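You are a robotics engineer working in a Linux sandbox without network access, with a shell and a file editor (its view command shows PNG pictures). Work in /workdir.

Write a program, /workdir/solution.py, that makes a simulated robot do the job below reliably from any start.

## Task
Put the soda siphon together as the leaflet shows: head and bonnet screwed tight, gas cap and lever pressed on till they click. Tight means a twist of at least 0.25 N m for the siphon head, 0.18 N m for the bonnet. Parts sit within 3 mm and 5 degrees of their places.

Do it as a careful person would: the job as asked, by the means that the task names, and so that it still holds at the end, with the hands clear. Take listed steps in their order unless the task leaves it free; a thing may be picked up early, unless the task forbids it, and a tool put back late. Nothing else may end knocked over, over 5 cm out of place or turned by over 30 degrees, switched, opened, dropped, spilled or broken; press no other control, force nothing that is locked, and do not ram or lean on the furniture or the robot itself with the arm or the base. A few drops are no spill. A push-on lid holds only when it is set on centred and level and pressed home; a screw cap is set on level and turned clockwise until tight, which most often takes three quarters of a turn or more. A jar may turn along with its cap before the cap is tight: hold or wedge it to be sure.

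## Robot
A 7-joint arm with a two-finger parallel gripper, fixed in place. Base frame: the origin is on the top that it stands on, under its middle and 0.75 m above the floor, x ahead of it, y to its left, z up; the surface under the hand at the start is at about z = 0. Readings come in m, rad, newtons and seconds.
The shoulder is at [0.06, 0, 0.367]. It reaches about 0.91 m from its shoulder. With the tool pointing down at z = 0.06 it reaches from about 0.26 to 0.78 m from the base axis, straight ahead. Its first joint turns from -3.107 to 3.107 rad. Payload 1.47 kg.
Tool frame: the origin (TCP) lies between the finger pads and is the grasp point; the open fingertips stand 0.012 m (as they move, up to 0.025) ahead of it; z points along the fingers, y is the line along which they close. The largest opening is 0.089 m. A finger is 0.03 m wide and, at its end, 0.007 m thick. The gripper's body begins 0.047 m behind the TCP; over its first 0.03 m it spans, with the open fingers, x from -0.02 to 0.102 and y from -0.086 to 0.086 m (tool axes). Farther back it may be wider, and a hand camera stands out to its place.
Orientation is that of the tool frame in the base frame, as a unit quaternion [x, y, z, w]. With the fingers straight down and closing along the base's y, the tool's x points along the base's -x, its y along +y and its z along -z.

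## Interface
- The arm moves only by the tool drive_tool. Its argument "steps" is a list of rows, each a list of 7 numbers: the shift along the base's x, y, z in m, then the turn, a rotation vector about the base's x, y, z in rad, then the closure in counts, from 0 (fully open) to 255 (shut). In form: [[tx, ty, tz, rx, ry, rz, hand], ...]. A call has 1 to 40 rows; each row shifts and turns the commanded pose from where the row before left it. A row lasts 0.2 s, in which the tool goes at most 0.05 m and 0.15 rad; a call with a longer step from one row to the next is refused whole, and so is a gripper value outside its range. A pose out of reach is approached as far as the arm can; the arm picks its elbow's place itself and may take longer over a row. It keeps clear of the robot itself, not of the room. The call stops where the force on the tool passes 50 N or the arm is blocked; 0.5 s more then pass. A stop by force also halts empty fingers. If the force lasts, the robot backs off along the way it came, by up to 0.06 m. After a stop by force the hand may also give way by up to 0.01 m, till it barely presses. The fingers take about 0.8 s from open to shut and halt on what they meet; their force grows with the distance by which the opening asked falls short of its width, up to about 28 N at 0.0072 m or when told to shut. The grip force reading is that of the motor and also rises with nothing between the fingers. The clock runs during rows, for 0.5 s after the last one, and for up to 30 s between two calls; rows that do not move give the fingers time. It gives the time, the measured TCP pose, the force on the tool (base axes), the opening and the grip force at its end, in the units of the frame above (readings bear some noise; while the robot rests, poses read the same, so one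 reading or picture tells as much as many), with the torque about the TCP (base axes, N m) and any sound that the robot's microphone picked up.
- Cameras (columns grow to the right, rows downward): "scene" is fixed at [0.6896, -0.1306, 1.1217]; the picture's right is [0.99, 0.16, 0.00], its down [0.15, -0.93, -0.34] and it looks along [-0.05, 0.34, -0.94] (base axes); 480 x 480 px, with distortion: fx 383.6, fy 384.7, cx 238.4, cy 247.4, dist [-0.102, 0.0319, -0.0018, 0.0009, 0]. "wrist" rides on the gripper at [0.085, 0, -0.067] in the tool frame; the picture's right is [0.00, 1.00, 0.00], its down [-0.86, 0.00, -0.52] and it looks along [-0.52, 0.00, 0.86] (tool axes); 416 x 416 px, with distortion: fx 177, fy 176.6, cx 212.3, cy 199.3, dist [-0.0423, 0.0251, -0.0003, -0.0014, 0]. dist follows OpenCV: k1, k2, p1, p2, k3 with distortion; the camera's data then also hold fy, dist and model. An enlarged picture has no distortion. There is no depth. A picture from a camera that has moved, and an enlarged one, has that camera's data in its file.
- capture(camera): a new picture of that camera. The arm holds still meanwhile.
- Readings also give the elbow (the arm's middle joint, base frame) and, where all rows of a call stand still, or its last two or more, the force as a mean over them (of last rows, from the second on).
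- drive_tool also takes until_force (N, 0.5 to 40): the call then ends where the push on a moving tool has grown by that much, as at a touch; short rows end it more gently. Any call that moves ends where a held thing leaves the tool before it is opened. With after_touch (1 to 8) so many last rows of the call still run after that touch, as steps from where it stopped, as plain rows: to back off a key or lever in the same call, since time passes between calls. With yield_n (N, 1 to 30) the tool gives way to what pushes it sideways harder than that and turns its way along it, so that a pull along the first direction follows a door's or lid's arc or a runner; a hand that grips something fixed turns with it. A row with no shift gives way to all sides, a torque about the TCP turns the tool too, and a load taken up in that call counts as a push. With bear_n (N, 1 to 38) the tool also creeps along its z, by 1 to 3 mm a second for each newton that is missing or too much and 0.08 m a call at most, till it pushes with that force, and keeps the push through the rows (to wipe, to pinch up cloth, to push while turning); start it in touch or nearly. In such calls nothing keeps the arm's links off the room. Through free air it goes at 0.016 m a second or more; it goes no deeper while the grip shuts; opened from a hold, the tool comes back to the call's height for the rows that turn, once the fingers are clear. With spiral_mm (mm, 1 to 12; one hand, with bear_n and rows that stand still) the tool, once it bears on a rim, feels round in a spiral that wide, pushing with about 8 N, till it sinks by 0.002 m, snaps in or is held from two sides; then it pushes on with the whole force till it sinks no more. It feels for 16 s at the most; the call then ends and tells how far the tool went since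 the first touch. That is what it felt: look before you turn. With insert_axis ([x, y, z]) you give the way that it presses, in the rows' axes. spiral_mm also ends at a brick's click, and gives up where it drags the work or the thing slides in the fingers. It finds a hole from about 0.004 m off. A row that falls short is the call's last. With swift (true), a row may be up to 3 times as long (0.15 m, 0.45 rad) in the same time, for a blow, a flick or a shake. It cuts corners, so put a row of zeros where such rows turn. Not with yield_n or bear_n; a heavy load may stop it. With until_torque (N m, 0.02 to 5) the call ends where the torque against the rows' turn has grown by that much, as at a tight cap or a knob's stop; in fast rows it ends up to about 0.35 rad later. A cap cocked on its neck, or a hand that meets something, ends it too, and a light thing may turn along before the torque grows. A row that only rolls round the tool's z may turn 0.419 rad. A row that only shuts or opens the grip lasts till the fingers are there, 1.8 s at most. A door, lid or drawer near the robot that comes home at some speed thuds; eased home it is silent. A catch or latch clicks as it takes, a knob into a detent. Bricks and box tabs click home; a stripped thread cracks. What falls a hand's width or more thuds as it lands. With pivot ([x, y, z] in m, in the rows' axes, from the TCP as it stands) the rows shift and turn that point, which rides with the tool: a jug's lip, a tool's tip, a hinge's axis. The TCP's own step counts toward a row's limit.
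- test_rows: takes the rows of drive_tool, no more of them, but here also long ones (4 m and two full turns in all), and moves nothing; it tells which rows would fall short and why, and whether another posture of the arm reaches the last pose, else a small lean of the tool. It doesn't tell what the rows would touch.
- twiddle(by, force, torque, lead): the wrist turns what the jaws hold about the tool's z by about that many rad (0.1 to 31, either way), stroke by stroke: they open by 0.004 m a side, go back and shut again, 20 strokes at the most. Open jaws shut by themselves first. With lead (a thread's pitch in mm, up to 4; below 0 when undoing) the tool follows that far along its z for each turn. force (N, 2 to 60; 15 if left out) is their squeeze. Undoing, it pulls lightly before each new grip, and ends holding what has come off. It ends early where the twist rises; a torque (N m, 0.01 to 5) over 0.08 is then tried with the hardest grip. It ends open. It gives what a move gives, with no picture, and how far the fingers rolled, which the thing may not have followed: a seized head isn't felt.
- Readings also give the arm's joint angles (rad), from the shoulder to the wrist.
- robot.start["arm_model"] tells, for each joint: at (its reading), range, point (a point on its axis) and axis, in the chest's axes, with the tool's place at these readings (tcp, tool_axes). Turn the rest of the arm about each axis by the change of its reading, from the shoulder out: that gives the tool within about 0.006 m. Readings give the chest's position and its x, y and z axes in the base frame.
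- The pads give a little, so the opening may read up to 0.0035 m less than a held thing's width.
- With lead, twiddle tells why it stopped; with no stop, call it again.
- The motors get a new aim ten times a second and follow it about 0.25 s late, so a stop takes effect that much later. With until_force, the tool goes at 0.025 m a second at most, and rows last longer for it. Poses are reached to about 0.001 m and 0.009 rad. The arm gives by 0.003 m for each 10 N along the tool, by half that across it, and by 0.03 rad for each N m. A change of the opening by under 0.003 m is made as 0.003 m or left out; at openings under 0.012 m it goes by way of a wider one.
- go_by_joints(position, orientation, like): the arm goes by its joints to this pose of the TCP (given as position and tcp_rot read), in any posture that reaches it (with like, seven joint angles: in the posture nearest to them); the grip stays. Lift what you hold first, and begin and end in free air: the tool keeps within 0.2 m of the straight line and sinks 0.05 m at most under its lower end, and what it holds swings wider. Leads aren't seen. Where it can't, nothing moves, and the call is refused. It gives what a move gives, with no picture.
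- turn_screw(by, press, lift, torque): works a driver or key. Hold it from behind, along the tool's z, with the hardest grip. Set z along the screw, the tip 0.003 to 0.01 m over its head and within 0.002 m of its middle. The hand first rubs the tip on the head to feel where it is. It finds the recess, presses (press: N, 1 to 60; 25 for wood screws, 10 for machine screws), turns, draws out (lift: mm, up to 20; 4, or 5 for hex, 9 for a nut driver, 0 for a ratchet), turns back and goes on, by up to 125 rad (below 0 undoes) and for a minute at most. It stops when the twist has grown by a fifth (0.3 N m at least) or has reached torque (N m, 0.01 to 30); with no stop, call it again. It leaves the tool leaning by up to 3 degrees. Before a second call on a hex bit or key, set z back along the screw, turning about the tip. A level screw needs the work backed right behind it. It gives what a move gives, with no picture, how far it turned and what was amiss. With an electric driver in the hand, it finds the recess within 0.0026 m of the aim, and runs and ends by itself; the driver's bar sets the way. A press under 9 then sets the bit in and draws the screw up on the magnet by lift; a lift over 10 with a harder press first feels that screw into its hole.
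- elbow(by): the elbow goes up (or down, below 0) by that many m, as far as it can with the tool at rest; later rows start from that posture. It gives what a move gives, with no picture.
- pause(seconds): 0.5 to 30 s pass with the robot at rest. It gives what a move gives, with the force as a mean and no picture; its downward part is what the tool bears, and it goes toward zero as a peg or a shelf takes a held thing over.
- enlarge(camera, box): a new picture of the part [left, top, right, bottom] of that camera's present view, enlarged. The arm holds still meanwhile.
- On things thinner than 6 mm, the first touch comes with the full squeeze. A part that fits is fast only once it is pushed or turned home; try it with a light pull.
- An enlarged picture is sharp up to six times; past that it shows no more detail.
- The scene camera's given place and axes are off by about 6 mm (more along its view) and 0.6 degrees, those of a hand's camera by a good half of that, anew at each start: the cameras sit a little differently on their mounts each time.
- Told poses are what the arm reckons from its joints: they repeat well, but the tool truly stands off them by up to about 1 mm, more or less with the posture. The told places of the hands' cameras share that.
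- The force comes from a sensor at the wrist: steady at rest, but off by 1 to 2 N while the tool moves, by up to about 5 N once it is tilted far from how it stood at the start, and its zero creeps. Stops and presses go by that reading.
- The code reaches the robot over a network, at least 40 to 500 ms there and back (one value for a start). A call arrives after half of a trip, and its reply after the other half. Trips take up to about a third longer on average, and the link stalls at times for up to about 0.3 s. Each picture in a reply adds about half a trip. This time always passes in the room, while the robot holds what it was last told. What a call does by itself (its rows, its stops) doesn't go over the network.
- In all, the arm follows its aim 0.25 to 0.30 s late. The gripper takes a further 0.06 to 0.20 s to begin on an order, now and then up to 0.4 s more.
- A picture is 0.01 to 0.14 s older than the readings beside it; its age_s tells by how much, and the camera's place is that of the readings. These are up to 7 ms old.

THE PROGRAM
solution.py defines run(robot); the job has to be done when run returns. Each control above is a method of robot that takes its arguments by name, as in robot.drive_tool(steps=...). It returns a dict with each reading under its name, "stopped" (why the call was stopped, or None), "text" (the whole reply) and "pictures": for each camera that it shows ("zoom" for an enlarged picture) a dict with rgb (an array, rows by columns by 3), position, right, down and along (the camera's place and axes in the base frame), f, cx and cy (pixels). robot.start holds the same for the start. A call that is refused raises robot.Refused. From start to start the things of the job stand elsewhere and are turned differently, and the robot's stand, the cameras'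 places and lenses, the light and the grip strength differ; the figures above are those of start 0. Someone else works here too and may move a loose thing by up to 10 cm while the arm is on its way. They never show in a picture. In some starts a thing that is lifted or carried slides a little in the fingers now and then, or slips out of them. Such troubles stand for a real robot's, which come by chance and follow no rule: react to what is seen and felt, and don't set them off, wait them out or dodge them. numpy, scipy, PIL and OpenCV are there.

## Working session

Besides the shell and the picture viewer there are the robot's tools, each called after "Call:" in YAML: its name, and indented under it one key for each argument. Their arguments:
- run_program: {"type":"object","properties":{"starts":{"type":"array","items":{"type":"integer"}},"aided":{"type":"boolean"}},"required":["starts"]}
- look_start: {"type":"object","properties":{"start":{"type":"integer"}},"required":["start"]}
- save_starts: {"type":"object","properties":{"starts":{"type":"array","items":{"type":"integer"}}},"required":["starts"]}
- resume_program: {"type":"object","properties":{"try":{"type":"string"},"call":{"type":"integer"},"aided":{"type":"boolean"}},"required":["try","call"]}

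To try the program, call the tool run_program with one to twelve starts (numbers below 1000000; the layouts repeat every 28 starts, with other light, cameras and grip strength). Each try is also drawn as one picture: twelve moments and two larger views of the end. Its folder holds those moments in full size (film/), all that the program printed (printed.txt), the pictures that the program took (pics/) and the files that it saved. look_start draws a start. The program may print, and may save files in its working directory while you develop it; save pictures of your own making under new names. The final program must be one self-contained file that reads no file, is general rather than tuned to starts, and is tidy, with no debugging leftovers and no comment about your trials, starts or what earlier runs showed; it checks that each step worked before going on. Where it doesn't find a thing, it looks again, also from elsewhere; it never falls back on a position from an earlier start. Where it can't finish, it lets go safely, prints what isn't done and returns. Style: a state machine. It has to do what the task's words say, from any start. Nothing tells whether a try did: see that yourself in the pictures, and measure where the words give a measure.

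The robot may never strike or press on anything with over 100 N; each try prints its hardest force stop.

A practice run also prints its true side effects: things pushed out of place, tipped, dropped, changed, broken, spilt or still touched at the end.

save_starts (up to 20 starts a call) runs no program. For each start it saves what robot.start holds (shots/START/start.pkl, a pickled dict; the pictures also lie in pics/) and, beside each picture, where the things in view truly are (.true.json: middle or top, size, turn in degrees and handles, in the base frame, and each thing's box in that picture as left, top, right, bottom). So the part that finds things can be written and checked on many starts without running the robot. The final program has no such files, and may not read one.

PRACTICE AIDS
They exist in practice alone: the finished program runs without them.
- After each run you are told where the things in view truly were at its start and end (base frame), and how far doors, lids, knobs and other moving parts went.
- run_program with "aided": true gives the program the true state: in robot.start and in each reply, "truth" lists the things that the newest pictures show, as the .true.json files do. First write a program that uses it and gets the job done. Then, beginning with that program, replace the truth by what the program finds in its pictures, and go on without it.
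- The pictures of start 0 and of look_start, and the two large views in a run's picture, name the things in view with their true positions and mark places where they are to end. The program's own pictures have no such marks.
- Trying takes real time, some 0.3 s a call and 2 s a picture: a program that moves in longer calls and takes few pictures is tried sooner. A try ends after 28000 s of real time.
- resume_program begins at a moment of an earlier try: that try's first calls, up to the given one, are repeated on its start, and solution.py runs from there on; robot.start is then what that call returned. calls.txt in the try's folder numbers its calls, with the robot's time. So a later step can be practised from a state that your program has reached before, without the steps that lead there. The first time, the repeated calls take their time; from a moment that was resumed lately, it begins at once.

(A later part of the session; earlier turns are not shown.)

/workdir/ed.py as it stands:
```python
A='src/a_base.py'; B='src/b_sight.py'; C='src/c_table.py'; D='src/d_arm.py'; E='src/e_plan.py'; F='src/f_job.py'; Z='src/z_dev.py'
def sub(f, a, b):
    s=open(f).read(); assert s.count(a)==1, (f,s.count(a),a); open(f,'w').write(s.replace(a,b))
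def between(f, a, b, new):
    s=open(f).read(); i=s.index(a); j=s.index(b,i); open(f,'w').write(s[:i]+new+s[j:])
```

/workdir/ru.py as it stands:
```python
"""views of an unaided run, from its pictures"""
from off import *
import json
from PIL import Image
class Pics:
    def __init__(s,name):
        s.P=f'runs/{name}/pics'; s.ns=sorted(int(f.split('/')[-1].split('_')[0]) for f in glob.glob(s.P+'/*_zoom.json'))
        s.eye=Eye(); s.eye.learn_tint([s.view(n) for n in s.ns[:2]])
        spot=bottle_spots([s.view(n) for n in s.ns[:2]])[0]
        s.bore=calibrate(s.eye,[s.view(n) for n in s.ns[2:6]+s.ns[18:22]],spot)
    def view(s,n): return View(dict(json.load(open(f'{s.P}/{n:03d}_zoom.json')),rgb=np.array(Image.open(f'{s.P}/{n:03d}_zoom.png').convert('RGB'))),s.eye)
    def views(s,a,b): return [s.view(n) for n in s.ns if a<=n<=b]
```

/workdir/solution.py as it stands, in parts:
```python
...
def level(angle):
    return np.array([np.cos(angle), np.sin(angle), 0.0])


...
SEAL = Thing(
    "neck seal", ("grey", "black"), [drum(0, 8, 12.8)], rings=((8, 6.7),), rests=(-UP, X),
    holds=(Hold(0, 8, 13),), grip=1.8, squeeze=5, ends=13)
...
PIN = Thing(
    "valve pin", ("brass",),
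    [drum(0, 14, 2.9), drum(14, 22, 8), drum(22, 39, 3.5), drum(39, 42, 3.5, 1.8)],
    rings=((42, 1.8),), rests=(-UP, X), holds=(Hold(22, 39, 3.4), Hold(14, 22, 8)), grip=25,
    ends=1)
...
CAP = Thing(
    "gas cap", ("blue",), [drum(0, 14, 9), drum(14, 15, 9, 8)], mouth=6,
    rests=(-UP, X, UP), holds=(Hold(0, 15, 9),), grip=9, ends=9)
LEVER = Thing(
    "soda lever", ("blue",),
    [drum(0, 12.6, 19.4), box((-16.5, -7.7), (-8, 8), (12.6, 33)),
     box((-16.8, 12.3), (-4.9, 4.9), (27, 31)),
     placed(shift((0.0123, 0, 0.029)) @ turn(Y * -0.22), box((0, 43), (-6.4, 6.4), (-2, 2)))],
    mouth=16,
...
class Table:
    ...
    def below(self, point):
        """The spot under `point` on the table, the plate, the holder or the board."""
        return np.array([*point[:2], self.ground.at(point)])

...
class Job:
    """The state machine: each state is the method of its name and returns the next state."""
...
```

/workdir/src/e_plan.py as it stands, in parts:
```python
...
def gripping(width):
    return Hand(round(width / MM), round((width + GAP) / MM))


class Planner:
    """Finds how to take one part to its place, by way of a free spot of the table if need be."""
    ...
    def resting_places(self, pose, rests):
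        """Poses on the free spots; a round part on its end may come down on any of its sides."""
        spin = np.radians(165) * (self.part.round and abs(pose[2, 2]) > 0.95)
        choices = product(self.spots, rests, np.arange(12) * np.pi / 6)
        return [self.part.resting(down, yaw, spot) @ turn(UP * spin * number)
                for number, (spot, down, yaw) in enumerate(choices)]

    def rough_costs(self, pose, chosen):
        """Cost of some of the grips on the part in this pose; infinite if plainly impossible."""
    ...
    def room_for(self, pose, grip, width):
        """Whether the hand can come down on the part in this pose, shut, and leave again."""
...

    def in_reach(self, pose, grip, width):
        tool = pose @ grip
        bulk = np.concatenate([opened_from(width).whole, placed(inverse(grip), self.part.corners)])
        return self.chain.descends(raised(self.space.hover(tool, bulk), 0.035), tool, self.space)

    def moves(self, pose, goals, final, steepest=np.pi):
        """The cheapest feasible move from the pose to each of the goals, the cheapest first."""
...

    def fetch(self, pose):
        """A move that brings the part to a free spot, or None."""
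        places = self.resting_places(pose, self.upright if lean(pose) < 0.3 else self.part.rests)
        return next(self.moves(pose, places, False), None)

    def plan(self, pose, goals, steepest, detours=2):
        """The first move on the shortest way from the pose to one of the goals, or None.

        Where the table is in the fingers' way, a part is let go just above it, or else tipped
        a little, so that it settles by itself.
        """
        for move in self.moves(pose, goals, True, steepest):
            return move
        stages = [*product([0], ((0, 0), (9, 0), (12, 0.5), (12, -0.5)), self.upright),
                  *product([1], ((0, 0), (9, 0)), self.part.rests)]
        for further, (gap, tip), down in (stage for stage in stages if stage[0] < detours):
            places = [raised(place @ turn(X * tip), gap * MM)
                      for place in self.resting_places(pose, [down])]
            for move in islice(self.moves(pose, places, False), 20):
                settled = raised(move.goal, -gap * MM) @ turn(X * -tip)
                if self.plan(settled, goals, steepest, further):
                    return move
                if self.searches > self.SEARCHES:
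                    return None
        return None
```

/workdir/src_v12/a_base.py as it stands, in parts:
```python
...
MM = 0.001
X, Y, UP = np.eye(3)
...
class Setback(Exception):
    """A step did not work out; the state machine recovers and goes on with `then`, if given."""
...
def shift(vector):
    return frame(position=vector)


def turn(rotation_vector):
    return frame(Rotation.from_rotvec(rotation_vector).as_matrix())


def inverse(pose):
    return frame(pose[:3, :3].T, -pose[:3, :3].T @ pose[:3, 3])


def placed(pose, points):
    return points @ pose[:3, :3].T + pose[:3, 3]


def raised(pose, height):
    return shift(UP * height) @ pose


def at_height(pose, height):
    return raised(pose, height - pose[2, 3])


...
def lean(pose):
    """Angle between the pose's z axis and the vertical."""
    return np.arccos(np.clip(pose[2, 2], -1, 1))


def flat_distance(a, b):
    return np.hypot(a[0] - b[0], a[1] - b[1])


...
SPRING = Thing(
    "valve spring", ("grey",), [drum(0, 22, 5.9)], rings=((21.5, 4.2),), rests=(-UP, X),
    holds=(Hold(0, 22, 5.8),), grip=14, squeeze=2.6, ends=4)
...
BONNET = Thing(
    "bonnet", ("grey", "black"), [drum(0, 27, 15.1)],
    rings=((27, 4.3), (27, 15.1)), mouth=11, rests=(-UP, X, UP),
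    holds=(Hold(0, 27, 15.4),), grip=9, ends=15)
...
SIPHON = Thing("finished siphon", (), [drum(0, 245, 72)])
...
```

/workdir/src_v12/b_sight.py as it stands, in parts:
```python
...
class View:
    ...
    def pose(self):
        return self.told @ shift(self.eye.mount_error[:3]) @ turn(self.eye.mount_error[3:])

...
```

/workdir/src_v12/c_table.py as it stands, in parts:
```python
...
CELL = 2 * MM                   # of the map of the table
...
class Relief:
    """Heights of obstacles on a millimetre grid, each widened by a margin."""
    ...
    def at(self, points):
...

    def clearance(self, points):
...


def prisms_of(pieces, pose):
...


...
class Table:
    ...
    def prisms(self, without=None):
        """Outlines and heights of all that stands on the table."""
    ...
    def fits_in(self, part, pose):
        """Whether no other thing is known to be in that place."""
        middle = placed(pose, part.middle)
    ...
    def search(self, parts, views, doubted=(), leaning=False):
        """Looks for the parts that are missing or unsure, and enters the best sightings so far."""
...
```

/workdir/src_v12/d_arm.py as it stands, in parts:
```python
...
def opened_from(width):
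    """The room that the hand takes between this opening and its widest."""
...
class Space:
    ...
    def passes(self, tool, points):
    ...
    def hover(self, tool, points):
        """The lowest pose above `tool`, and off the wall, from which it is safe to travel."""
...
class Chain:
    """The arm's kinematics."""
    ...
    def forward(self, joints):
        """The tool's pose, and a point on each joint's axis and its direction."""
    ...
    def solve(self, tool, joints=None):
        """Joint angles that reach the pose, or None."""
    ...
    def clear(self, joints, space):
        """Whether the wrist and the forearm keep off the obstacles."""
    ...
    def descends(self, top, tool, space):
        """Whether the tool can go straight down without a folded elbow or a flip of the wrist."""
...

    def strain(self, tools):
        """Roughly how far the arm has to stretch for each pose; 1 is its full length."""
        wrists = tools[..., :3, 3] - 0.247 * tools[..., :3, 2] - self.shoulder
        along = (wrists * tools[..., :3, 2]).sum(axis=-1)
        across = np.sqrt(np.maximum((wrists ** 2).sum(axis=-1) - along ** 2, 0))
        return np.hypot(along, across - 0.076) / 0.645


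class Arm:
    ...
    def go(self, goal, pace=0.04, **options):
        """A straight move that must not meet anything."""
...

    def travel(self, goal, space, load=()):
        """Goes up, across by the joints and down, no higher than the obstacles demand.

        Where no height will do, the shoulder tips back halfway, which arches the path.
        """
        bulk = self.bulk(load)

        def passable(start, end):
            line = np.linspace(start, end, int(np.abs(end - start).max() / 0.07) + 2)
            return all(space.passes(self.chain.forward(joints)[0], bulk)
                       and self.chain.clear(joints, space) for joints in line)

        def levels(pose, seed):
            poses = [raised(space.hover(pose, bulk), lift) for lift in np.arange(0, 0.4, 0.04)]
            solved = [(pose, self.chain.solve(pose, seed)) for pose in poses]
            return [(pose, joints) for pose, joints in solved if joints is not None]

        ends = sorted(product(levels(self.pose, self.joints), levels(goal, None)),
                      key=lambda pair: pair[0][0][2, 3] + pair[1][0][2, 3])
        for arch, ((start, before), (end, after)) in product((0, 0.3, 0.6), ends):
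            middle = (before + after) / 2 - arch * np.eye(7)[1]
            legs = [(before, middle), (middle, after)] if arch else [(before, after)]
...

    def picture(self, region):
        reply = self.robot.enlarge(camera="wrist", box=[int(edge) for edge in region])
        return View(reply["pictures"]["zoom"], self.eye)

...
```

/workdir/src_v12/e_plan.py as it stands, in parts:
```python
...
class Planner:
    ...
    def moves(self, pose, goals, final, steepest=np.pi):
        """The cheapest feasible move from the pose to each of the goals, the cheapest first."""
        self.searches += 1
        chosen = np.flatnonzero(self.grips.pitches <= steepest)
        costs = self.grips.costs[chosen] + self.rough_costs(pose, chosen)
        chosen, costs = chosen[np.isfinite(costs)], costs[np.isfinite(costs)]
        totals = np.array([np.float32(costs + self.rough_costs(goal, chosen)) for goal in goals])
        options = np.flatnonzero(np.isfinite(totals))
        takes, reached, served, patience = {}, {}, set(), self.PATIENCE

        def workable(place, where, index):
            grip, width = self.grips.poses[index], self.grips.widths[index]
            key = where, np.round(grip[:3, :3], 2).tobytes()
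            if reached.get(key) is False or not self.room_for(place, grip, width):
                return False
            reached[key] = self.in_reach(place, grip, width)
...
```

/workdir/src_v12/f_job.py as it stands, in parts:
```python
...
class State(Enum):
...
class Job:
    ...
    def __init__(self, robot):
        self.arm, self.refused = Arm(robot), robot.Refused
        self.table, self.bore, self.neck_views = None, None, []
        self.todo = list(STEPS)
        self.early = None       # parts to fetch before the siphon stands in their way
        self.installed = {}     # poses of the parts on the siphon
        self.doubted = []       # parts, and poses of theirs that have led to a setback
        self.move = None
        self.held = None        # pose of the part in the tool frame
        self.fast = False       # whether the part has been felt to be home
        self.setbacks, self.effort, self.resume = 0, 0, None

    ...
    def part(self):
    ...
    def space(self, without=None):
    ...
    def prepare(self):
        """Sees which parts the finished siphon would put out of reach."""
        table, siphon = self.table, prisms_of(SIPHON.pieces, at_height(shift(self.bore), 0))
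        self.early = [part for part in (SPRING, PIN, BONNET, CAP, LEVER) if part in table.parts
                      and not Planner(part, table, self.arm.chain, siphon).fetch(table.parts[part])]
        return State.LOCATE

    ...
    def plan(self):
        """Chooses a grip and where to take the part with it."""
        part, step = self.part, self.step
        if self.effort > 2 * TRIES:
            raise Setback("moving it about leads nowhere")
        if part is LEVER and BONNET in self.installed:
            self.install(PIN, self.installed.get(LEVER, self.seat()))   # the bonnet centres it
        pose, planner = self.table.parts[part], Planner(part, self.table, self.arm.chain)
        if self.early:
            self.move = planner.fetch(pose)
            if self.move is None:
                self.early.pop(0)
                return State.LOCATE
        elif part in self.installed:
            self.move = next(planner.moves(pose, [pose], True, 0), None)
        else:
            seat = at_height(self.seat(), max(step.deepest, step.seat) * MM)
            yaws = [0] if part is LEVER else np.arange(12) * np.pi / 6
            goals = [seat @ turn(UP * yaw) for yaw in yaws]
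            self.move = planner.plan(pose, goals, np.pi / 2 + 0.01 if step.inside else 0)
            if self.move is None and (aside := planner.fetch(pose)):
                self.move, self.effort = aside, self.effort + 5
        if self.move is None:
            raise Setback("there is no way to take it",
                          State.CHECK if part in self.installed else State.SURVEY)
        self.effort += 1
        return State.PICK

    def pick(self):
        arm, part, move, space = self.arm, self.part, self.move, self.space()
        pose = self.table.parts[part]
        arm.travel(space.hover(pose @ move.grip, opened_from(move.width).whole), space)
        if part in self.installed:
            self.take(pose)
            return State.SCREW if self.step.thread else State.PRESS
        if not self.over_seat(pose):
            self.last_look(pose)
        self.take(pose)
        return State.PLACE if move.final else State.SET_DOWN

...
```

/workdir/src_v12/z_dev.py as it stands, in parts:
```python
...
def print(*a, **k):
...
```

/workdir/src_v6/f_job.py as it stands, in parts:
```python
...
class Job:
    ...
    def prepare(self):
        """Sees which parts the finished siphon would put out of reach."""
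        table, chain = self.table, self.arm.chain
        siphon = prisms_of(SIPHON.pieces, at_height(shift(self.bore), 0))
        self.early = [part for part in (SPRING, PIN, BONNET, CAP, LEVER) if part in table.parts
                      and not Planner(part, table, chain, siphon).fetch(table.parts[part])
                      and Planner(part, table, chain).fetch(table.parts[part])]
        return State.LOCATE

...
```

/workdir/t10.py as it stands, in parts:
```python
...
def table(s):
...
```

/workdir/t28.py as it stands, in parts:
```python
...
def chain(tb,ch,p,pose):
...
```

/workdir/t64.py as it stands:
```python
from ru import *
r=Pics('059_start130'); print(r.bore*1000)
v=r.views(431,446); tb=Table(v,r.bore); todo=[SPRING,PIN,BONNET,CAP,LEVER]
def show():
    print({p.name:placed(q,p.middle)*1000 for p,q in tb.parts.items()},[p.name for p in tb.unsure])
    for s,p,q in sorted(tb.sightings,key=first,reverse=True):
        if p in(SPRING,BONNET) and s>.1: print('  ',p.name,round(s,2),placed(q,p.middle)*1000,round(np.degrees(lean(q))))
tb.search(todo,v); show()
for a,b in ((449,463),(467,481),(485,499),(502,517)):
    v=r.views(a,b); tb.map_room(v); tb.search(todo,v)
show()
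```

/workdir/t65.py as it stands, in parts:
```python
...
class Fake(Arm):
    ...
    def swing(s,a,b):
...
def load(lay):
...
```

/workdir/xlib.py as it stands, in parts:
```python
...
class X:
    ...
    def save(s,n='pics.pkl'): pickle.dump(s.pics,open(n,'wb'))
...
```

```bash
cd /workdir && cp src_v12/e_plan.py src/ && python3 - <<'EOF'
from ed import *
between(D,'''    def travel(self, goal, space, load=()):''','''    def picture(self, region):''','''    def travel(self, goal, space, load=()):
        """Goes up, across by the joints and down, no higher than the obstacles demand."""
        route = self.chain.route(self.pose, self.joints, goal, self.bulk(load), space)
        if route is None:
            raise Setback("there is no clear way for the arm")
        start, end = (self.chain.forward(joints)[0] for joints in (route[0], route[-1]))
        if np.linalg.norm((start - self.pose)[:3, 3]) > 3 * MM:
            self.go(start)
        for leg in zip(route, route[1:]):
            self.swing(*leg)
        if end[2, 3] > goal[2, 3] + 3 * MM:
            self.go(goal)

''')
sub(D,'''    def strain(self, tools):''','''    def route(self, start, posture, goal, bulk, space):
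        """Postures on the lowest clear way from above the start to above the goal, or None.

        Where no height will do, the shoulder tips back halfway, which arches the path.
        """
        def passable(before, after):
            line = np.linspace(before, after, int(np.abs(after - before).max() / 0.07) + 2)
            return all(space.passes(self.forward(joints)[0], bulk) and self.clear(joints, space)
                       for joints in line)

        def levels(pose, seed):
            lowest = space.hover(pose, bulk)
            return [(lift, joints) for lift in np.arange(0, 0.4, 0.04)
                    if (joints := self.solve(raised(lowest, lift), seed)) is not None]

        ends = sorted(product(levels(start, posture), levels(goal, None)),
                      key=lambda pair: pair[0][0] + pair[1][0])
        for arch, ((_, before), (_, after)) in product((0, 0.3, 0.6), ends):
            middle = (before + after) / 2 - arch * np.eye(7)[1]
            route = [before, middle, after] if arch else [before, after]
            if all(map(passable, route, route[1:])):
                return route
        return None

    def strain(self, tools):''')
sub(E,'''        totals = np.array([np.float32(costs + self.rough_costs(goal, chosen)) for goal in goals])
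''','''        totals = np.float32([costs + self.rough_costs(goal, chosen)
                             + flat_distance(pose[:3, 3], goal[:3, 3]) for goal in goals])
''')
sub(E,'''    def in_reach(self, pose, grip, width):
        tool = pose @ grip
        bulk = np.concatenate([opened_from(width).whole, placed(inverse(grip), self.part.corners)])
        return self.chain.descends(raised(self.space.hover(tool, bulk), 0.035), tool, self.space)
''','''    def bulk(self, hand, grip):
        return np.concatenate([hand.whole, placed(inverse(grip), self.part.corners)])

    def in_reach(self, pose, grip, width):
        above = self.space.hover(pose @ grip, self.bulk(opened_from(width), grip))
        return self.chain.descends(raised(above, 0.035), pose @ grip, self.space)

    def lowest(self, pose, moves):
        """The move that lifts the part least, for what falls from high up rolls far; or None."""
        def height(move):
            route = self.chain.route(pose @ move.grip, None, move.goal @ move.grip,
                                     self.bulk(gripping(move.width), move.grip), self.space)
            return np.inf if route is None else max(
                self.chain.forward(joints)[0][2, 3] for leg in zip(route, route[1:])
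                for joints in np.linspace(*leg, 5))

        return min(islice(moves, 10), key=lambda move: round(height(move) / 0.06, 0), default=None)
''')
between(E,'''    def fetch(self, pose):''','''        """The first move on the shortest''','''    def fetches(self, pose):
        """Moves that bring the part to a free spot."""
        places = self.resting_places(pose, self.upright if lean(pose) < 0.3 else self.part.rests)
        return self.moves(pose, places, False)

    def plan(self, pose, goals, steepest, detours=2):
''')
s=open(E).read(); i=s.index('''            for move in islice(self.moves(pose, places, False), 20):''')
open(E,'w').write(s[:i]+'''            helpful = (move for move in islice(self.moves(pose, places, False), 20)
                       if self.searches <= self.SEARCHES
                       and self.plan(raised(move.goal, -gap * MM) @ turn(X * -tip),
                                     goals, steepest, further))
            move = self.lowest(pose, helpful) if detours == 2 else next(helpful, None)
            if move or self.searches > self.SEARCHES:
                return move
        return None
''')
sub(F,'''                      and not Planner(part, table, self.arm.chain, siphon).fetch(table.parts[part])]''','''                      and not any(Planner(part, table, chain, siphon).fetches(table.parts[part]))]''')
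sub(F,'''        table, siphon = self.table, prisms_of(SIPHON.pieces, at_height(shift(self.bore), 0))
''','''        table, chain = self.table, self.arm.chain
        siphon = prisms_of(SIPHON.pieces, at_height(shift(self.bore), 0))
''')
sub(F,'''self.move = planner.fetch(pose)''','''self.move = planner.lowest(pose, planner.fetches(pose))''')
sub(F,'''(aside := planner.fetch(pose))''','''(aside := planner.lowest(pose, planner.fetches(pose)))''')
EOF
(python3 t65.py src $(seq 0 13) > o_new_a.txt 2>&1 & python3 t65.py src $(seq 14 27) > o_new_b.txt 2>&1; wait); cat o_new_a.txt o_new_b.txt | grep -v "riser"
```

```text
 0 soda lever         [875. 194.] [625.  12.] top 153 len 453 risk 0.039 grip 0.58 tilt [44, 45] t 1
 0 siphon head        [728. 110.] [454.  48.] top 140 len 409 risk 0.000 grip 0.23 tilt [32, 60] t 4
 0 bonnet             [802. 272.] [454.  39.] top 258 len 761 risk 0.008 grip 0.04 tilt [46, 45] t 4
 1 siphon head        [ 244. -343.] [ 160. -415.] top 131 len 231 risk 0.000 grip 0.65 tilt [50, 45] t 4
 2 siphon head        [339. 297.] [390. 448.] top 146 len 429 risk 0.000 grip 0.23 tilt [23, 75] t 4
 2 bonnet             [264.  48.] [557. -10.] top 175 len 415 risk 0.000 grip 0.06 tilt [30, 30] t 2
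 2 soda lever         [174. -65.] [540. -10.] top 191 len 556 risk 0.012 grip 0.27 tilt [45, 45] t 4
 3 siphon head        [629. 353.] [459.  45.] top 171 len 613 risk 0.004 grip 0.22 tilt [15, 77] t 7
 3 soda lever         [750. 246.] [468.  45.] top 71 len 375 risk 0.000 grip 0.26 tilt [30, 30] t 2
 4 siphon head        [  -7. -343.] [ 359. -451.] top 171 len 510 risk 0.000 grip 0.23 tilt [30, 60] t 6
 5 soda lever         [727. 334.] [432. 410.] top 146 len 422 risk 0.005 grip 0.40 tilt [15, 15] t 2
 5 neck seal          [363. 285.] [262. 395.] top 58 len 161 risk 0.000 grip 0.47 tilt [10, 0] t 33
 5 neck seal          [262. 395.] [443. -79.] top 139 len 692 risk 0.000 grip 0.81 tilt [30, 60] t 2
 5 siphon head        [591. 309.] [267. 401.] top 127 len 481 risk 0.000 grip 0.21 tilt [23, 75] t 3
 6 siphon head        [565. 104.] [502. -19.] top 127 len 272 risk 0.000 grip 0.21 tilt [16, 75] t 4
 6 bonnet             [829. 170.] [609. -51.] top 138 len 430 risk 0.013 grip 0.04 tilt [45, 45] t 2
 7 gas cap            [819. 265.] [606. -71.] top 141 len 507 risk 0.025 grip 0.74 tilt [45, 45] t 1
 7 siphon head        [712. 269.] [232. 420.] top 171 len 714 risk 0.003 grip 0.65 tilt [48, 45] t 4
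 8 siphon head        [765. 173.] [ 606. -106.] top 143 len 515 risk 0.002 grip 0.33 tilt [63, 30] t 3
 8 bonnet             [549. 296.] [408. 425.] top 89 len 220 risk 0.000 grip 0.04 tilt [14, 15] t 3
 9 neck seal          [814. 223.] [ 600. -107.] top 98 len 563 risk 0.025 grip 1.07 tilt [45, 45] t 4
 9 siphon head        [ 296. -211.] [ 422. -136.] top 112 len 215 risk 0.000 grip 0.65 tilt [49, 45] t 6
 9 bonnet             [155. -82.] [ 422. -145.] top 160 len 450 risk 0.062 grip 0.36 tilt [31, 30] t 3
 9 soda lever         [232.  26.] [414. 269.] top 72 len 323 risk 0.000 grip 0.27 tilt [45, 45] t 3
10 siphon head        [567. 317.] [468.  25.] top 144 len 467 risk 0.000 grip 0.21 tilt [15, 75] t 4
10 bonnet             [684. 358.] [606.   1.] top 64 len 387 risk 0.000 grip 0.04 tilt [16, 15] t 2
11 neck seal          [723. 421.] [361. 312.] top 104 len 440 risk 0.015 grip 0.87 tilt [28, 33] t 33
11 neck seal          [361. 312.] [389. 243.] top 134 len 327 risk 0.000 grip 0.81 tilt [30, 60] t 2
11 siphon head        [483.  24.] [569.  -3.] top 198 len 363 risk 0.000 grip 0.37 tilt [46, 45] t 4
11 valve spring       [507. 272.] [363. 309.] top 61 len 174 risk 0.000 grip 0.96 tilt [61, 30] t 10
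11 soda lever         [266. 129.] [349. 313.] top 71 len 248 risk 0.000 grip 0.26 tilt [30, 30] t 3
12 siphon head        [390.  61.] [612.  77.] top 171 len 407 risk 0.000 grip 0.37 tilt [47, 45] t 4
13 siphon head        [830. 263.] [554. -84.] top 131 len 481 risk 0.013 grip 0.65 tilt [49, 45] t 4
aside 33 top,len,risk,grip,t [0.134, 0.425, 0.007, 0.41, 5.45] sum risk 0.228
final 112 top,len,risk,grip,t [0.339, 0.431, 0.015, -0.894, 0.922] sum risk 1.637
14 siphon head        [ 286. -349.] [492. -26.] top 249 len 633 risk 0.000 grip 0.23 tilt [25, 75] t 3
15 siphon head        [ 723. -216.] [ 390. -279.] top 132 len 409 risk 0.000 grip 0.16 tilt [20, 65] t 5
15 gas cap            [ 692. -355.] [ 395. -271.] top 58 len 322 risk 0.000 grip 0.46 tilt [15, 15] t 2
16 siphon head        [853. 147.] [594. -23.] top 132 len 552 risk 0.017 grip 0.20 tilt [61, 30] t 3
17 siphon head        [228. 402.] [229. 515.] top 103 len 254 risk 0.000 grip 0.21 tilt [19, 46] t 7
17 soda lever         [242. 114.] [566.  84.] top 146 len 434 risk 0.001 grip 0.40 tilt [15, 15] t 4
18 valve spring       [428.  31.] [ 394. -279.] top 243 len 691 risk 0.002 grip 0.60 tilt [15, 15] t 2
18 neck seal          [184. -38.] [ 502. -327.] top 99 len 513 risk 0.027 grip 1.06 tilt [30, 30] t 2
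18 siphon head        [ 721. -365.] [ 502. -336.] top 132 len 270 risk 0.001 grip 0.20 tilt [60, 30] t 3
18 soda lever         [628. -13.] [ 403. -264.] top 67 len 359 risk 0.000 grip -1.00 tilt [0, 0] t 3
19 gas cap            [734. 255.] [608. -25.] top 89 len 341 risk 0.000 grip 0.46 tilt [15, 15] t 1
19 siphon head        [777. 358.] [457.   1.] top 145 len 650 risk 0.034 grip 0.23 tilt [20, 46] t 4
19 bonnet             [765. 125.] [452.  -7.] top 63 len 350 risk 0.000 grip 0.04 tilt [15, 15] t 3
19 soda lever         [602. 375.] [224. 433.] top 107 len 454 risk 0.000 grip -1.00 tilt [0, 0] t 3
20 siphon head        [671. 339.] [380. 218.] top 371 len 710 risk 0.019 grip 0.23 tilt [26, 75] t 2
20 soda lever         [790. 135.] [567.   6.] top 72 len 273 risk 0.002 grip 0.26 tilt [30, 30] t 2
21 siphon head        [668. 156.] [456.  53.] top 178 len 484 risk 0.000 grip 0.20 tilt [60, 30] t 4
21 soda lever         [662. 417.] [446.  59.] top 68 len 433 risk 0.000 grip 0.40 tilt [15, 15] t 2
22 siphon head        [ 161. -255.] [ 209. -355.] top 145 len 265 risk 0.002 grip 0.55 tilt [61, 30] t 6
22 soda lever         [ 251. -130.] [507. -90.] top 58 len 288 risk 0.000 grip 0.66 tilt [30, 30] t 3
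23 siphon head        [572. 380.] [541.  98.] top 105 len 352 risk 0.000 grip 0.15 tilt [5, 4] t 16
23 siphon head        [541.  98.] [459. -13.] top 131 len 182 risk 0.000 grip 0.23 tilt [30, 60] t 3
24 soda lever         [828. 306.] [458.  57.] top 154 len 692 risk 0.046 grip 0.58 tilt [44, 45] t 3
24 siphon head        [671. 268.] [554.  78.] top 132 len 317 risk 0.000 grip 0.16 tilt [19, 65] t 5
24 valve spring FAIL there is no way to take it
25 siphon head        [683. 352.] [376. 441.] top 171 len 526 risk 0.016 grip 0.22 tilt [30, 77] t 4
26 neck seal          [142. 223.] [324. 287.] top 161 len 349 risk 0.075 grip 1.06 tilt [30, 30] t 1
26 siphon head        [573. 203.] [458.  96.] top 207 len 443 risk 0.000 grip 0.21 tilt [18, 75] t 5
26 valve spring       [182. 376.] [ 30. 386.] top 74 len 196 risk 0.000 grip 0.91 tilt [39, 45] t 7
26 bonnet             [810. 179.] [450.  91.] top 142 len 477 risk 0.020 grip 0.05 tilt [30, 30] t 2
26 gas cap            [543. 340.] [450.  91.] top 161 len 499 risk 0.000 grip 0.45 tilt [15, 15] t 2
27 soda lever         [805. 356.] [610. 111.] top 137 len 421 risk 0.082 grip 0.71 tilt [45, 45] t 1
27 siphon head        [630. 402.] [542. 165.] top 172 len 341 risk 0.000 grip 0.20 tilt [61, 30] t 4
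aside 30 top,len,risk,grip,t [0.137, 0.416, 0.01, 0.291, 3.762] sum risk 0.299
final 104 top,len,risk,grip,t [0.343, 0.44, 0.013, -0.825, 0.896] sum risk 1.327
```

```bash
cd /workdir && python3 - <<'EOF'
from ed import *
sub(D,'''            lowest = space.hover(pose, bulk)
            return [(lift, joints) for lift in np.arange(0, 0.4, 0.04)
                    if (joints := self.solve(raised(lowest, lift), seed)) is not None]
''','''            lowest = space.hover(pose, bulk)
            return [(height, joints) for height in lowest[2, 3] + np.arange(0, 0.4, 0.04)
                    if (joints := self.solve(at_height(lowest, height), seed)) is not None]
''')
sub(D,'''key=lambda pair: pair[0][0] + pair[1][0])''','''key=lambda pair: np.hypot(pair[0][0], pair[1][0]))''')
sub(E,'''min(islice(moves, 10), key=lambda move: round(height(move) / 0.06, 0), default=None)''','''min(islice(moves, 20), key=lambda move: round(height(move) / 0.06, 0), default=None)''')
EOF
(python3 t65.py src $(seq 0 13) > o_new_a.txt 2>&1 & python3 t65.py src $(seq 14 27) > o_new_b.txt 2>&1; wait); cat o_new_a.txt o_new_b.txt | awk '/aside|^final|FAIL/ || /top (2|3|4)[0-9][0-9]/ || / t [2-9][0-9]/'
```

```text
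 1 riser tube   final [ 689. -368.] [ 450. -295.] top 392 len 403 risk 0.141 grip 0.76 tilt [15, 15] t 1
 5 neck seal          [363. 285.] [262. 395.] top 58 len 161 risk 0.000 grip 0.47 tilt [10, 0] t 39
11 riser tube   final [677. 331.] [526. 181.] top 391 len 374 risk 0.125 grip 0.75 tilt [15, 15] t 3
11 neck seal          [723. 421.] [361. 312.] top 104 len 440 risk 0.015 grip 0.87 tilt [28, 33] t 30
12 riser tube   final [ 751. -191.] [ 500. -145.] top 385 len 413 risk 0.132 grip 0.75 tilt [15, 15] t 1
aside 33 top,len,risk,grip,t [0.119, 0.408, 0.009, 0.429, 7.637] sum risk 0.308
final 112 top,len,risk,grip,t [0.323, 0.405, 0.014, -0.894, 0.865] sum risk 1.53
14 riser tube   final [ 712. -375.] [ 450. -294.] top 385 len 431 risk 0.197 grip 0.81 tilt [30, 30] t 1
14 siphon head        [ 286. -349.] [492. -26.] top 249 len 633 risk 0.000 grip 0.23 tilt [25, 75] t 3
16 riser tube   final [204. 179.] [500. 244.] top 383 len 489 risk 0.098 grip 0.81 tilt [30, 30] t 2
17 riser tube   final [500. 526.] [385. 251.] top 400 len 464 risk 0.104 grip 0.75 tilt [15, 15] t 3
20 siphon head        [671. 339.] [380. 218.] top 331 len 674 risk 0.013 grip 0.23 tilt [26, 75] t 2
23 riser tube   final [181. 176.] [450. 295.] top 416 len 470 risk 0.125 grip 0.81 tilt [30, 30] t 2
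23 siphon head        [572. 380.] [541.  98.] top 105 len 352 risk 0.000 grip 0.15 tilt [5, 4] t 29
24 valve spring FAIL there is no way to take it
aside 30 top,len,risk,grip,t [0.127, 0.401, 0.011, 0.285, 5.934] sum risk 0.326
final 104 top,len,risk,grip,t [0.319, 0.408, 0.012, -0.825, 0.845] sum risk 1.256
```

```bash
cd /workdir && cat t25.py; cat rv.py; python3 - <<'EOF'
from ed import *
between(C,'''    def fits_in(self, part, pose):''','''    def search(self, parts, views''','''    def fits_in(self, part, pose):
        """Whether no other thing is known to be in that place; it may stand against one."""
        middle = placed(pose, part.middle)
        return self.screens.at(middle) == 0 and all(
            Relief(prisms_of(other.pieces, other_pose), 0).clearance(middle[None]) > 0
            and np.linalg.norm(placed(other_pose, other.surface) - middle, axis=1).min()
            > min(9, 0.7 * part.girth) * MM for other, other_pose in self.parts.items())

''')
EOF
python3 t64.py
```

```text
# every survey of the given runs, offline: first sweep only
from rv import *
def bore_of(r): return np.array(re.findall(r'bore \[(.*?)\]',r.txt)[-1].split(),float)/1000
def installed(r,b):
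    out={}
    for p in PARTS:
        t=r.truth(p.name,b)
        if t and t['centre'][2]>.1 and flat_distance(t['centre'],bore_of(r))<.05: out[p]=truepose(p,t)
    return out
if __name__=='__main__':
  for name in sys.argv[1:]:
    r=Run(name); bore=bore_of(r); last=None
    for a,b,p in r.spans('survey'):
        t=r.truth(p.name,b)
        if not t or (p,t['centre'])==last: continue
        last=(p,t['centre']); V=r.views(a,b); v=V[:12]; b0=[c for c in r.en if a<=c<=b][:12][-1]
        t0=time.time(); tb=Table(v,bore); tb.parts.update(installed(r,b0)); todo=[q for q in PARTS if q not in tb.parts]; tb.search(todo,v); note=''
        if p not in tb.parts: tb.search([p],v,(),True); note+=' leaning'
        for k in range(12,len(V),12):
            if p not in tb.parts: tb.map_room(V[k:k+12]); tb.search(todo,V[k:k+12]); note+=f' sweep{k//12}'
        w=inverse(tb.wall); out=[]
        for q in todo:
            t=r.truth(q.name,b)
            if q not in tb.parts: out.append(f'{q.name} NONE'); continue
            e=flat_distance(placed(tb.parts[q],q.middle),t['centre'])*1000; l=np.degrees(lean(tb.parts[q]))
            if e>4 or abs(l-t['tilt'])>10 or (q is p and t['tilt']>10): out.append(f"{q.name} e{e:.0f} lean {l:.0f}/{t['tilt']}")
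        print(name,a,p.name,f'wall {placed(w,bore)[0]*1000:.1f} yaw {np.degrees(wrapped(4*(heading(tb.wall[:3,0])-heading(tb.fixtures[BOTTLE][:3,0])))/4):.1f} {time.time()-t0:.0f}s',note,out,flush=True)
from off import *
import json,re,os
from PIL import Image
class Run:
    def __init__(s,name):
        s.name=name; s.start,s.L=pickle.load(open(f'runs/{name}/log.pkl','rb'))
        fs=sorted(glob.glob(f'runs/{name}/pics/*zoom.png'),key=lambda f:int(f.split('/')[-1].split('_')[0]))
        s.en=[i+1 for i,l in enumerate(s.L) if l[0]=='enlarge']; s.files=dict(zip(s.en,fs))
        s.eye=Eye(); s.eye.learn_tint([s.view(c) for c in s.en[:2]])
        s.txt=open(f'runs/{name}/dev.txt').read()
        m=re.findall(r'mount \[(.*?)\]',s.txt); s.eye.mount_error=np.array(m[-1].split(),float)/1000
        s.states=[(int(a),b,c) for a,b,c in re.findall(r'^\[(\d+) t=\d+\] (\w+) (.*)$',s.txt,re.M)]
    def view(s,c):
        p=dict(s.L[c-1][2]['pictures']['zoom'],rgb=np.array(Image.open(s.files[c]).convert('RGB'))); return View(p,s.eye)
    def views(s,a,b): return [s.view(c) for c in s.en if a<=c<=b]
    def truth(s,name,upto):
        for n,a,r in s.L[:upto][::-1]:
            if not isinstance(r,tuple) and n=='enlarge':
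                for t in r.get('truth') or []:
                    if t['name']==name: return t
    def spans(s,state):
        for (a,st,p),(b,_,_) in zip(s.states,s.states[1:]+[(len(s.L),0,0)]):
            if st==state: yield a+1,b,next(t for t in PARTS if t.name==p)
[456.1 -38.7 170. ]
{'valve pin': array([262.4,  73.8,  21. ]), 'gas cap': array([ 396.4, -138.2,    7.6]), 'bonnet': array([ 515. , -195.3,   13.6]), 'soda lever': array([617.3, -27.2,  20.2]), 'valve spring': array([ 499.6, -181.9,   11. ])} ['valve spring']
   bonnet 0.87 [ 515.  -195.3   13.6] 0
   valve spring 0.49 [ 499.6 -181.9   11. ] 0
   bonnet 0.33 [322.4 230.6  29.3] 89
   bonnet 0.21 [  66.4 -122.6   15.3] 89
   valve spring 0.21 [368.9 -41.8  16. ] 0
   valve spring 0.21 [615.  115.6   6.9] 95
   valve spring 0.19 [450.1  48.1  11. ] 89
   valve spring 0.16 [ 453.9 -126.4   16.1] 1
   valve spring 0.16 [ 525.8 -208.     6.4] 93
{'valve pin': array([262.4,  73.8,  21. ]), 'gas cap': array([ 396.4, -138.2,    7.6]), 'bonnet': array([ 515. , -195.3,   13.6]), 'soda lever': array([617.3, -27.2,  20.2]), 'valve spring': array([ 500. , -183.1,   11. ])} []
   bonnet 0.87 [ 515.  -195.3   13.6] 0
   valve spring 0.62 [ 500.  -183.1   11. ] 0
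   valve spring 0.49 [ 499.6 -181.9   11. ] 0
   bonnet 0.33 [322.4 230.6  29.3] 89
   valve spring 0.24 [365.6 -42.2  10.9] 90
   valve spring 0.23 [422.6 472.5   6. ] 90
   valve spring 0.22 [360.  523.6  11. ] 0
   valve spring 0.22 [614.6 115.3   6.4] 93
   bonnet 0.21 [  66.4 -122.6   15.3] 89
   valve spring 0.21 [545.4 -40.5  16. ] 0
   valve spring 0.21 [368.9 -41.8  16. ] 0
   valve spring 0.21 [615.  115.6   6.9] 95
   valve spring 0.21 [ 926.6 -178.5    6.1] 89
   valve spring 0.19 [450.1  48.1  11. ] 89
   valve spring 0.16 [ 453.9 -126.4   16.1] 1
   valve spring 0.16 [ 525.8 -208.     6.4] 93
```

```bash
cd /workdir && python3 - <<'EOF'
from ed import *
between(C,'''    def fits_in(self, part, pose):''','''    def search(self, parts, views''','''    def fits_in(self, part, pose):
        """Whether no other thing is known to be in that place; it may stand against one."""
        middle, least = placed(pose, part.middle), min(9, 0.7 * part.girth) * MM
        return self.screens.at(middle) == 0 and all(
            np.linalg.norm(placed(other_pose, other.surface) - middle, axis=1).min() > least
            for other, other_pose in self.parts.items())

''')
EOF
cat >> t64.py <<'EOF'
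st=pickle.load(open('runs/057_start102/log.pkl','rb'))[0]; ch=Chain(st)
seat=at_height(shift(r.bore),.197); goals=[seat@turn(UP*y) for y in np.arange(12)*np.pi/6]
for d in ((0,0,0),(-.0005,.001,0),(.001,-.001,0)):
    pose=shift(d)@tb.parts[SPRING]; P=Planner(SPRING,tb,ch); t=time.time(); mv=P.plan(pose,goals,np.pi/2+.01)
    print(time.time()-t, mv and (mv.final,(pose@mv.grip)[:3,3]*1000,(pose@mv.grip)[:3,2]*10,mv.goal[:3,3]*1000))
EOF
python3 t64.py | tail -3
```

```text
2.790684223175049 None
3.1555018424987793 None
2.7608213424682617 None
```

```bash
cd /workdir && cat >> t64.py <<'EOF'
pose=shift((-.0005,.001,0))@tb.parts[SPRING]; P=Planner(SPRING,tb,ch); allg=np.arange(len(P.grips.poses))
c=P.rough_costs(pose,allg); ok=np.flatnonzero(np.isfinite(c)); print(len(allg),len(ok))
a=[i for i in ok if P.room_for(pose,P.grips.poses[i],P.grips.widths[i])]; print(len(a)); b=[i for i in a if P.in_reach(pose,P.grips.poses[i],P.grips.widths[i])]; print(len(b), P.grips.pitches[b])
print('fetch spring',any(P.fetches(pose)),'bonnet',any(Planner(BONNET,tb,ch).fetches(tb.parts[BONNET])))
R=Relief(tb.prisms(),0).at(tb.grid); c=np.round((pose[:2,3]-tb.grid[0,0,:2])/CELL).astype(int)
im=np.clip(np.sqrt(R[c[0]-100:c[0]+100,c[1]-100:c[1]+100]/.28)*255,0,255).astype(np.uint8); Image.fromarray(cv2.resize(im,None,fx=4,fy=4,interpolation=0)).save('m.png')
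EOF
python3 t64.py | tail -5
```

```text
1.9915993213653564 None
90084 400
0
0 []
fetch spring False bonnet True
```

View /workdir/m.png

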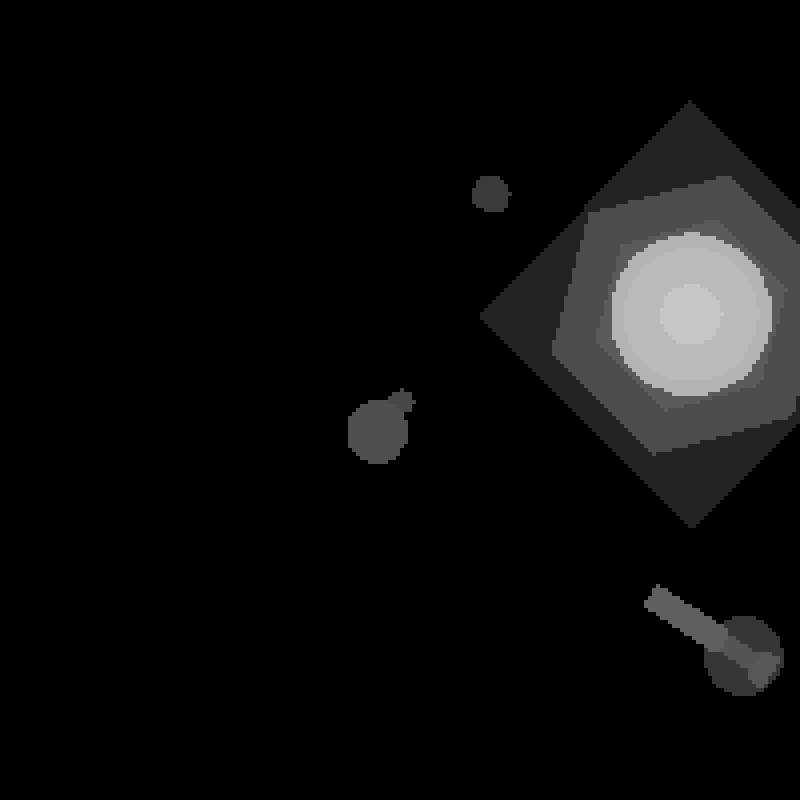

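```bash
cd /workdir && python3 - <<'EOF'
from ed import *
sub(F,'''                self.move, self.effort = aside, self.effort + 5
''','''                self.move, self.effort = aside, self.effort + 5
            if self.move is None and (neighbour := self.neighbour()):
                self.early, self.effort = [neighbour], self.effort + 5
                return State.LOCATE
''')
sub(F,'''    def pick(self):''','''    def neighbour(self):
        """The nearest loose part that may be in the fingers' way and can be moved off, or None."""
        table, part = self.table, self.part
        middle = placed(table.parts[part], part.middle)
        gaps = {other: flat_distance(placed(pose, other.corners).T, middle).min() - part.size
                for other, pose in table.parts.items() if other not in (part, *self.installed)}
        for other in sorted(gaps, key=gaps.get):
            if gaps[other] < 0.03 and any(
                    Planner(other, table, self.arm.chain).fetches(table.parts[other])):
                return other
        return None

    def pick(self):''')
sub(F,'''        self.early = None       # parts to fetch before the siphon stands in their way''','''        self.early = None       # parts to bring to a free spot before the next step''')
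EOF
sed -n 80,200p src/z_dev.py
```

```text
    print(f'    held sups {[round(float(f[2][1]), 2) for f in _fits]} open {j.arm.opening * 1000:.1f} moved {(placed(pose, th.middle) - placed(guess, th.middle)) * 1000} before: {_cmp(th, guess)} after: {_cmp(th, pose)}')
def _check(j, r):
    for th, guess, (pose, sup) in [max((f for f in _fits if f[0] is t), key=lambda f: f[2][1]) for t in {f[0]: 0 for f in _fits}]: print(f'    check {th.name} sup {sup:.2f} moved {(placed(pose, th.middle) - placed(guess, th.middle)) * 1000} yaw {np.degrees(turn_between(guess, pose)[2]):.1f}', _cmp(th, pose))
def _survey(j, r):
    print('    ' + ' | '.join(f'{p.name} ' + (f'{placed(j.table.parts[p], p.middle)[:2] * 1000} ' + (f'e{flat_distance(placed(j.table.parts[p], p.middle), placed(_true(p), p.middle)) * 1000:.0f}' if p.name in _truth else '') if p in j.table.parts else 'NONE') for p in (s.part for s in j.todo)))
_wrap(Job, 'survey', _survey)
_wrap(Job, 'measure_bottle', lambda j, r: print('    bore', j.bore * 1000, _truth.get('siphon bottle', {}).get('centre'), 'mount', j.arm.eye.mount_error * 1000))
_wrap(Job, 'prepare', lambda j, r: print('    early', [p.name for p in j.early]))
def _located(j, r):
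    seen = [f for f in _fits if f[1] is None]
    if seen: _fits.append(max(seen, key=lambda f: f[2][1]))
    _last(j, 'located' + ' leaning' * bool(len(seen) > 1 and seen[1][2][1] > seen[0][2][1]))
_wrap(Job, 'locate', _located)
_wrap(Job, 'last_look', lambda j, r, *a: _last(j, 'pre-grasp'))
_wrap(Job, 'regard', _regard)
_wrap(Job, 'check', _check)
_wrap(Job, 'plan', lambda j, r: j.move and print(f'    tilt {_tilt(j.table.parts[j.part] @ j.move.grip)}>{_tilt(j.move.goal @ j.move.grip)} width {j.move.width * 1000:.1f} final {j.move.final} goal {j.move.goal[:3, 3] * 1000}'))
_wrap(Job, 'take', lambda j, r, *a: print(f'    grip {j.arm.opening * 1000:.1f} {j.arm.state["grip_force"]} F {j.arm.force}'))
_JOB = []
def _z(): j = _JOB[0]; return '' if j.held is None else f'part z {j.carried[2, 3] * 1000:.1f}'
_glide, _drive = Arm.glide, Arm.drive
def _g(self, goal, pace=0.04, **o):
    r = _glide(self, goal, pace, **o)
    if o and (r or pace <= .002): print(f'    touch {bool(r)} {_z()} tool {self.pose[:3, 3] * 1000} F {self.force}')
    return r
Arm.glide = _g
_wrap(Arm, 'bear', lambda a, r, *x: x[0] and print(f'    bear F {a.force} {_z()} open {a.opening * 1000:.1f}'))
_wrap(Arm, 'roll', lambda a, r, *x: x[0] > 0 and print(f'    roll {x[0]:.2f} q7 {a.joints[6]} {_z()} F {a.force} T {a.state["ft_torque"]} {(r or "")[:60]}'))
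for _s in State:
    if _s is not State.STOP: _state(_s.name.lower())
_CHAOS, _dropped, _carry = 0, [], Job.carry
def _c(j, goal):
    p = j.arm.robot
    if _dropped.count(j.part) < 1 and _rng.random() < _CHAOS: _dropped.append(j.part); p.fuse = int(_rng.integers(1, 5))
    _carry(j, goal)
    if p.fuse: j.arm.note(p.drop()); raise Setback('it has slipped out of the fingers')
Job.carry = _c
def run(robot):
    global _rng; _rng = np.random.default_rng(int(robot.start['pictures']['wrist']['rgb'].sum()))
    proxy = _Proxy(robot); job = Job(proxy); _JOB.append(job); t0 = _time.process_time()
    try:
        import signal
        def _late(*a): raise RuntimeError('watchdog')
        signal.signal(signal.SIGALRM, _late); signal.alarm(9000)
    except Exception as e: print('no watchdog', e)
    try: job.run()
    finally:
        print(f'calls {proxy.n} t={proxy.t:.0f} cpu {_time.process_time() - t0:.0f}')
        if not _OFFLINE:
            _pickle.dump((robot.start, _log), open('log.pkl', 'wb')); open('dev.txt', 'w').write('\n'.join(_out) + '\n')
            _print('\n'.join(l[:110] for l in _out if l[0] not in ' ['))
_STOP_AFTER = None
_chk = Job.check
def _chk2(j):
    r = _chk(j)
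    if _STOP_AFTER and len(j.todo) <= 8 - _STOP_AFTER: return State.STOP
    return r
Job.check = _chk2
_COCK, _place = 0, Job.place
def _place2(j):
    global _COCK
    if _COCK and j.part is SEAL:
        _COCK -= 1; st = j.step; keep = st.started; st.started = 190; j.move.goal = shift(level(_rng.random() * 6.3) * .0018) @ j.move.goal
        try: return _place(j)
        finally: st.started = keep
    return _place(j)
Job.place = _place2
```

```bash
cd /workdir && cat >> src/z_dev.py <<'EOF'
_CROWD, _crowd, _prep, _pinit, _setd = False, [], Job.prepare, Planner.__init__, Job.set_down
def _prep2(j):
    r = _prep(j)
    if _CROWD:
        pairs = [(a, b) for a, b in ((BONNET, SPRING), (BONNET, PIN), (BONNET, SEAL), (LEVER, SPRING), (BONNET, CAP), (LEVER, PIN)) if b in j.table.parts and a in j.table.parts and b not in j.early and j.table.below(j.table.parts[b][:3, 3])[2] == 0]
        if pairs:
            a, b = pairs[int(_rng.integers(len(pairs)))]; _crowd[:] = [a, b]; j.early = [p for p in j.early if p is not a] + [a]; print('crowd', a.name, 'to', b.name)
    return r
Job.prepare = _prep2
def _pinit2(self, part, table, chain, extra=()):
    _pinit(self, part, table, chain, extra)
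    if _crowd and part is _crowd[0]:
        a, b = _crowd; c = placed(table.parts[b], b.middle) * (1, 1, 0)
        if a is LEVER:
            self.resting_places = lambda pose, rests: [shift(c + level(s) * (a.girth + b.girth + 2) * MM) @ turn(UP * (s + k)) for s in np.arange(8) * np.pi / 4 for k in (-.8, 0, .8)]
        else:
            self.spots = [c + level(s) * (a.girth + b.girth + 1.5) * MM for s in np.arange(4) * np.pi / 2]
Planner.__init__ = _pinit2
def _setd2(j):
    if _crowd and j.part is _crowd[0]: _crowd.clear()
    return _setd(j)
Job.set_down = _setd2
EOF
./build.sh dev && echo "_CROWD = True" >> solution.py && awk 'length>100' src/[a-y]_*.py
```

```text
2122 solution.py
```

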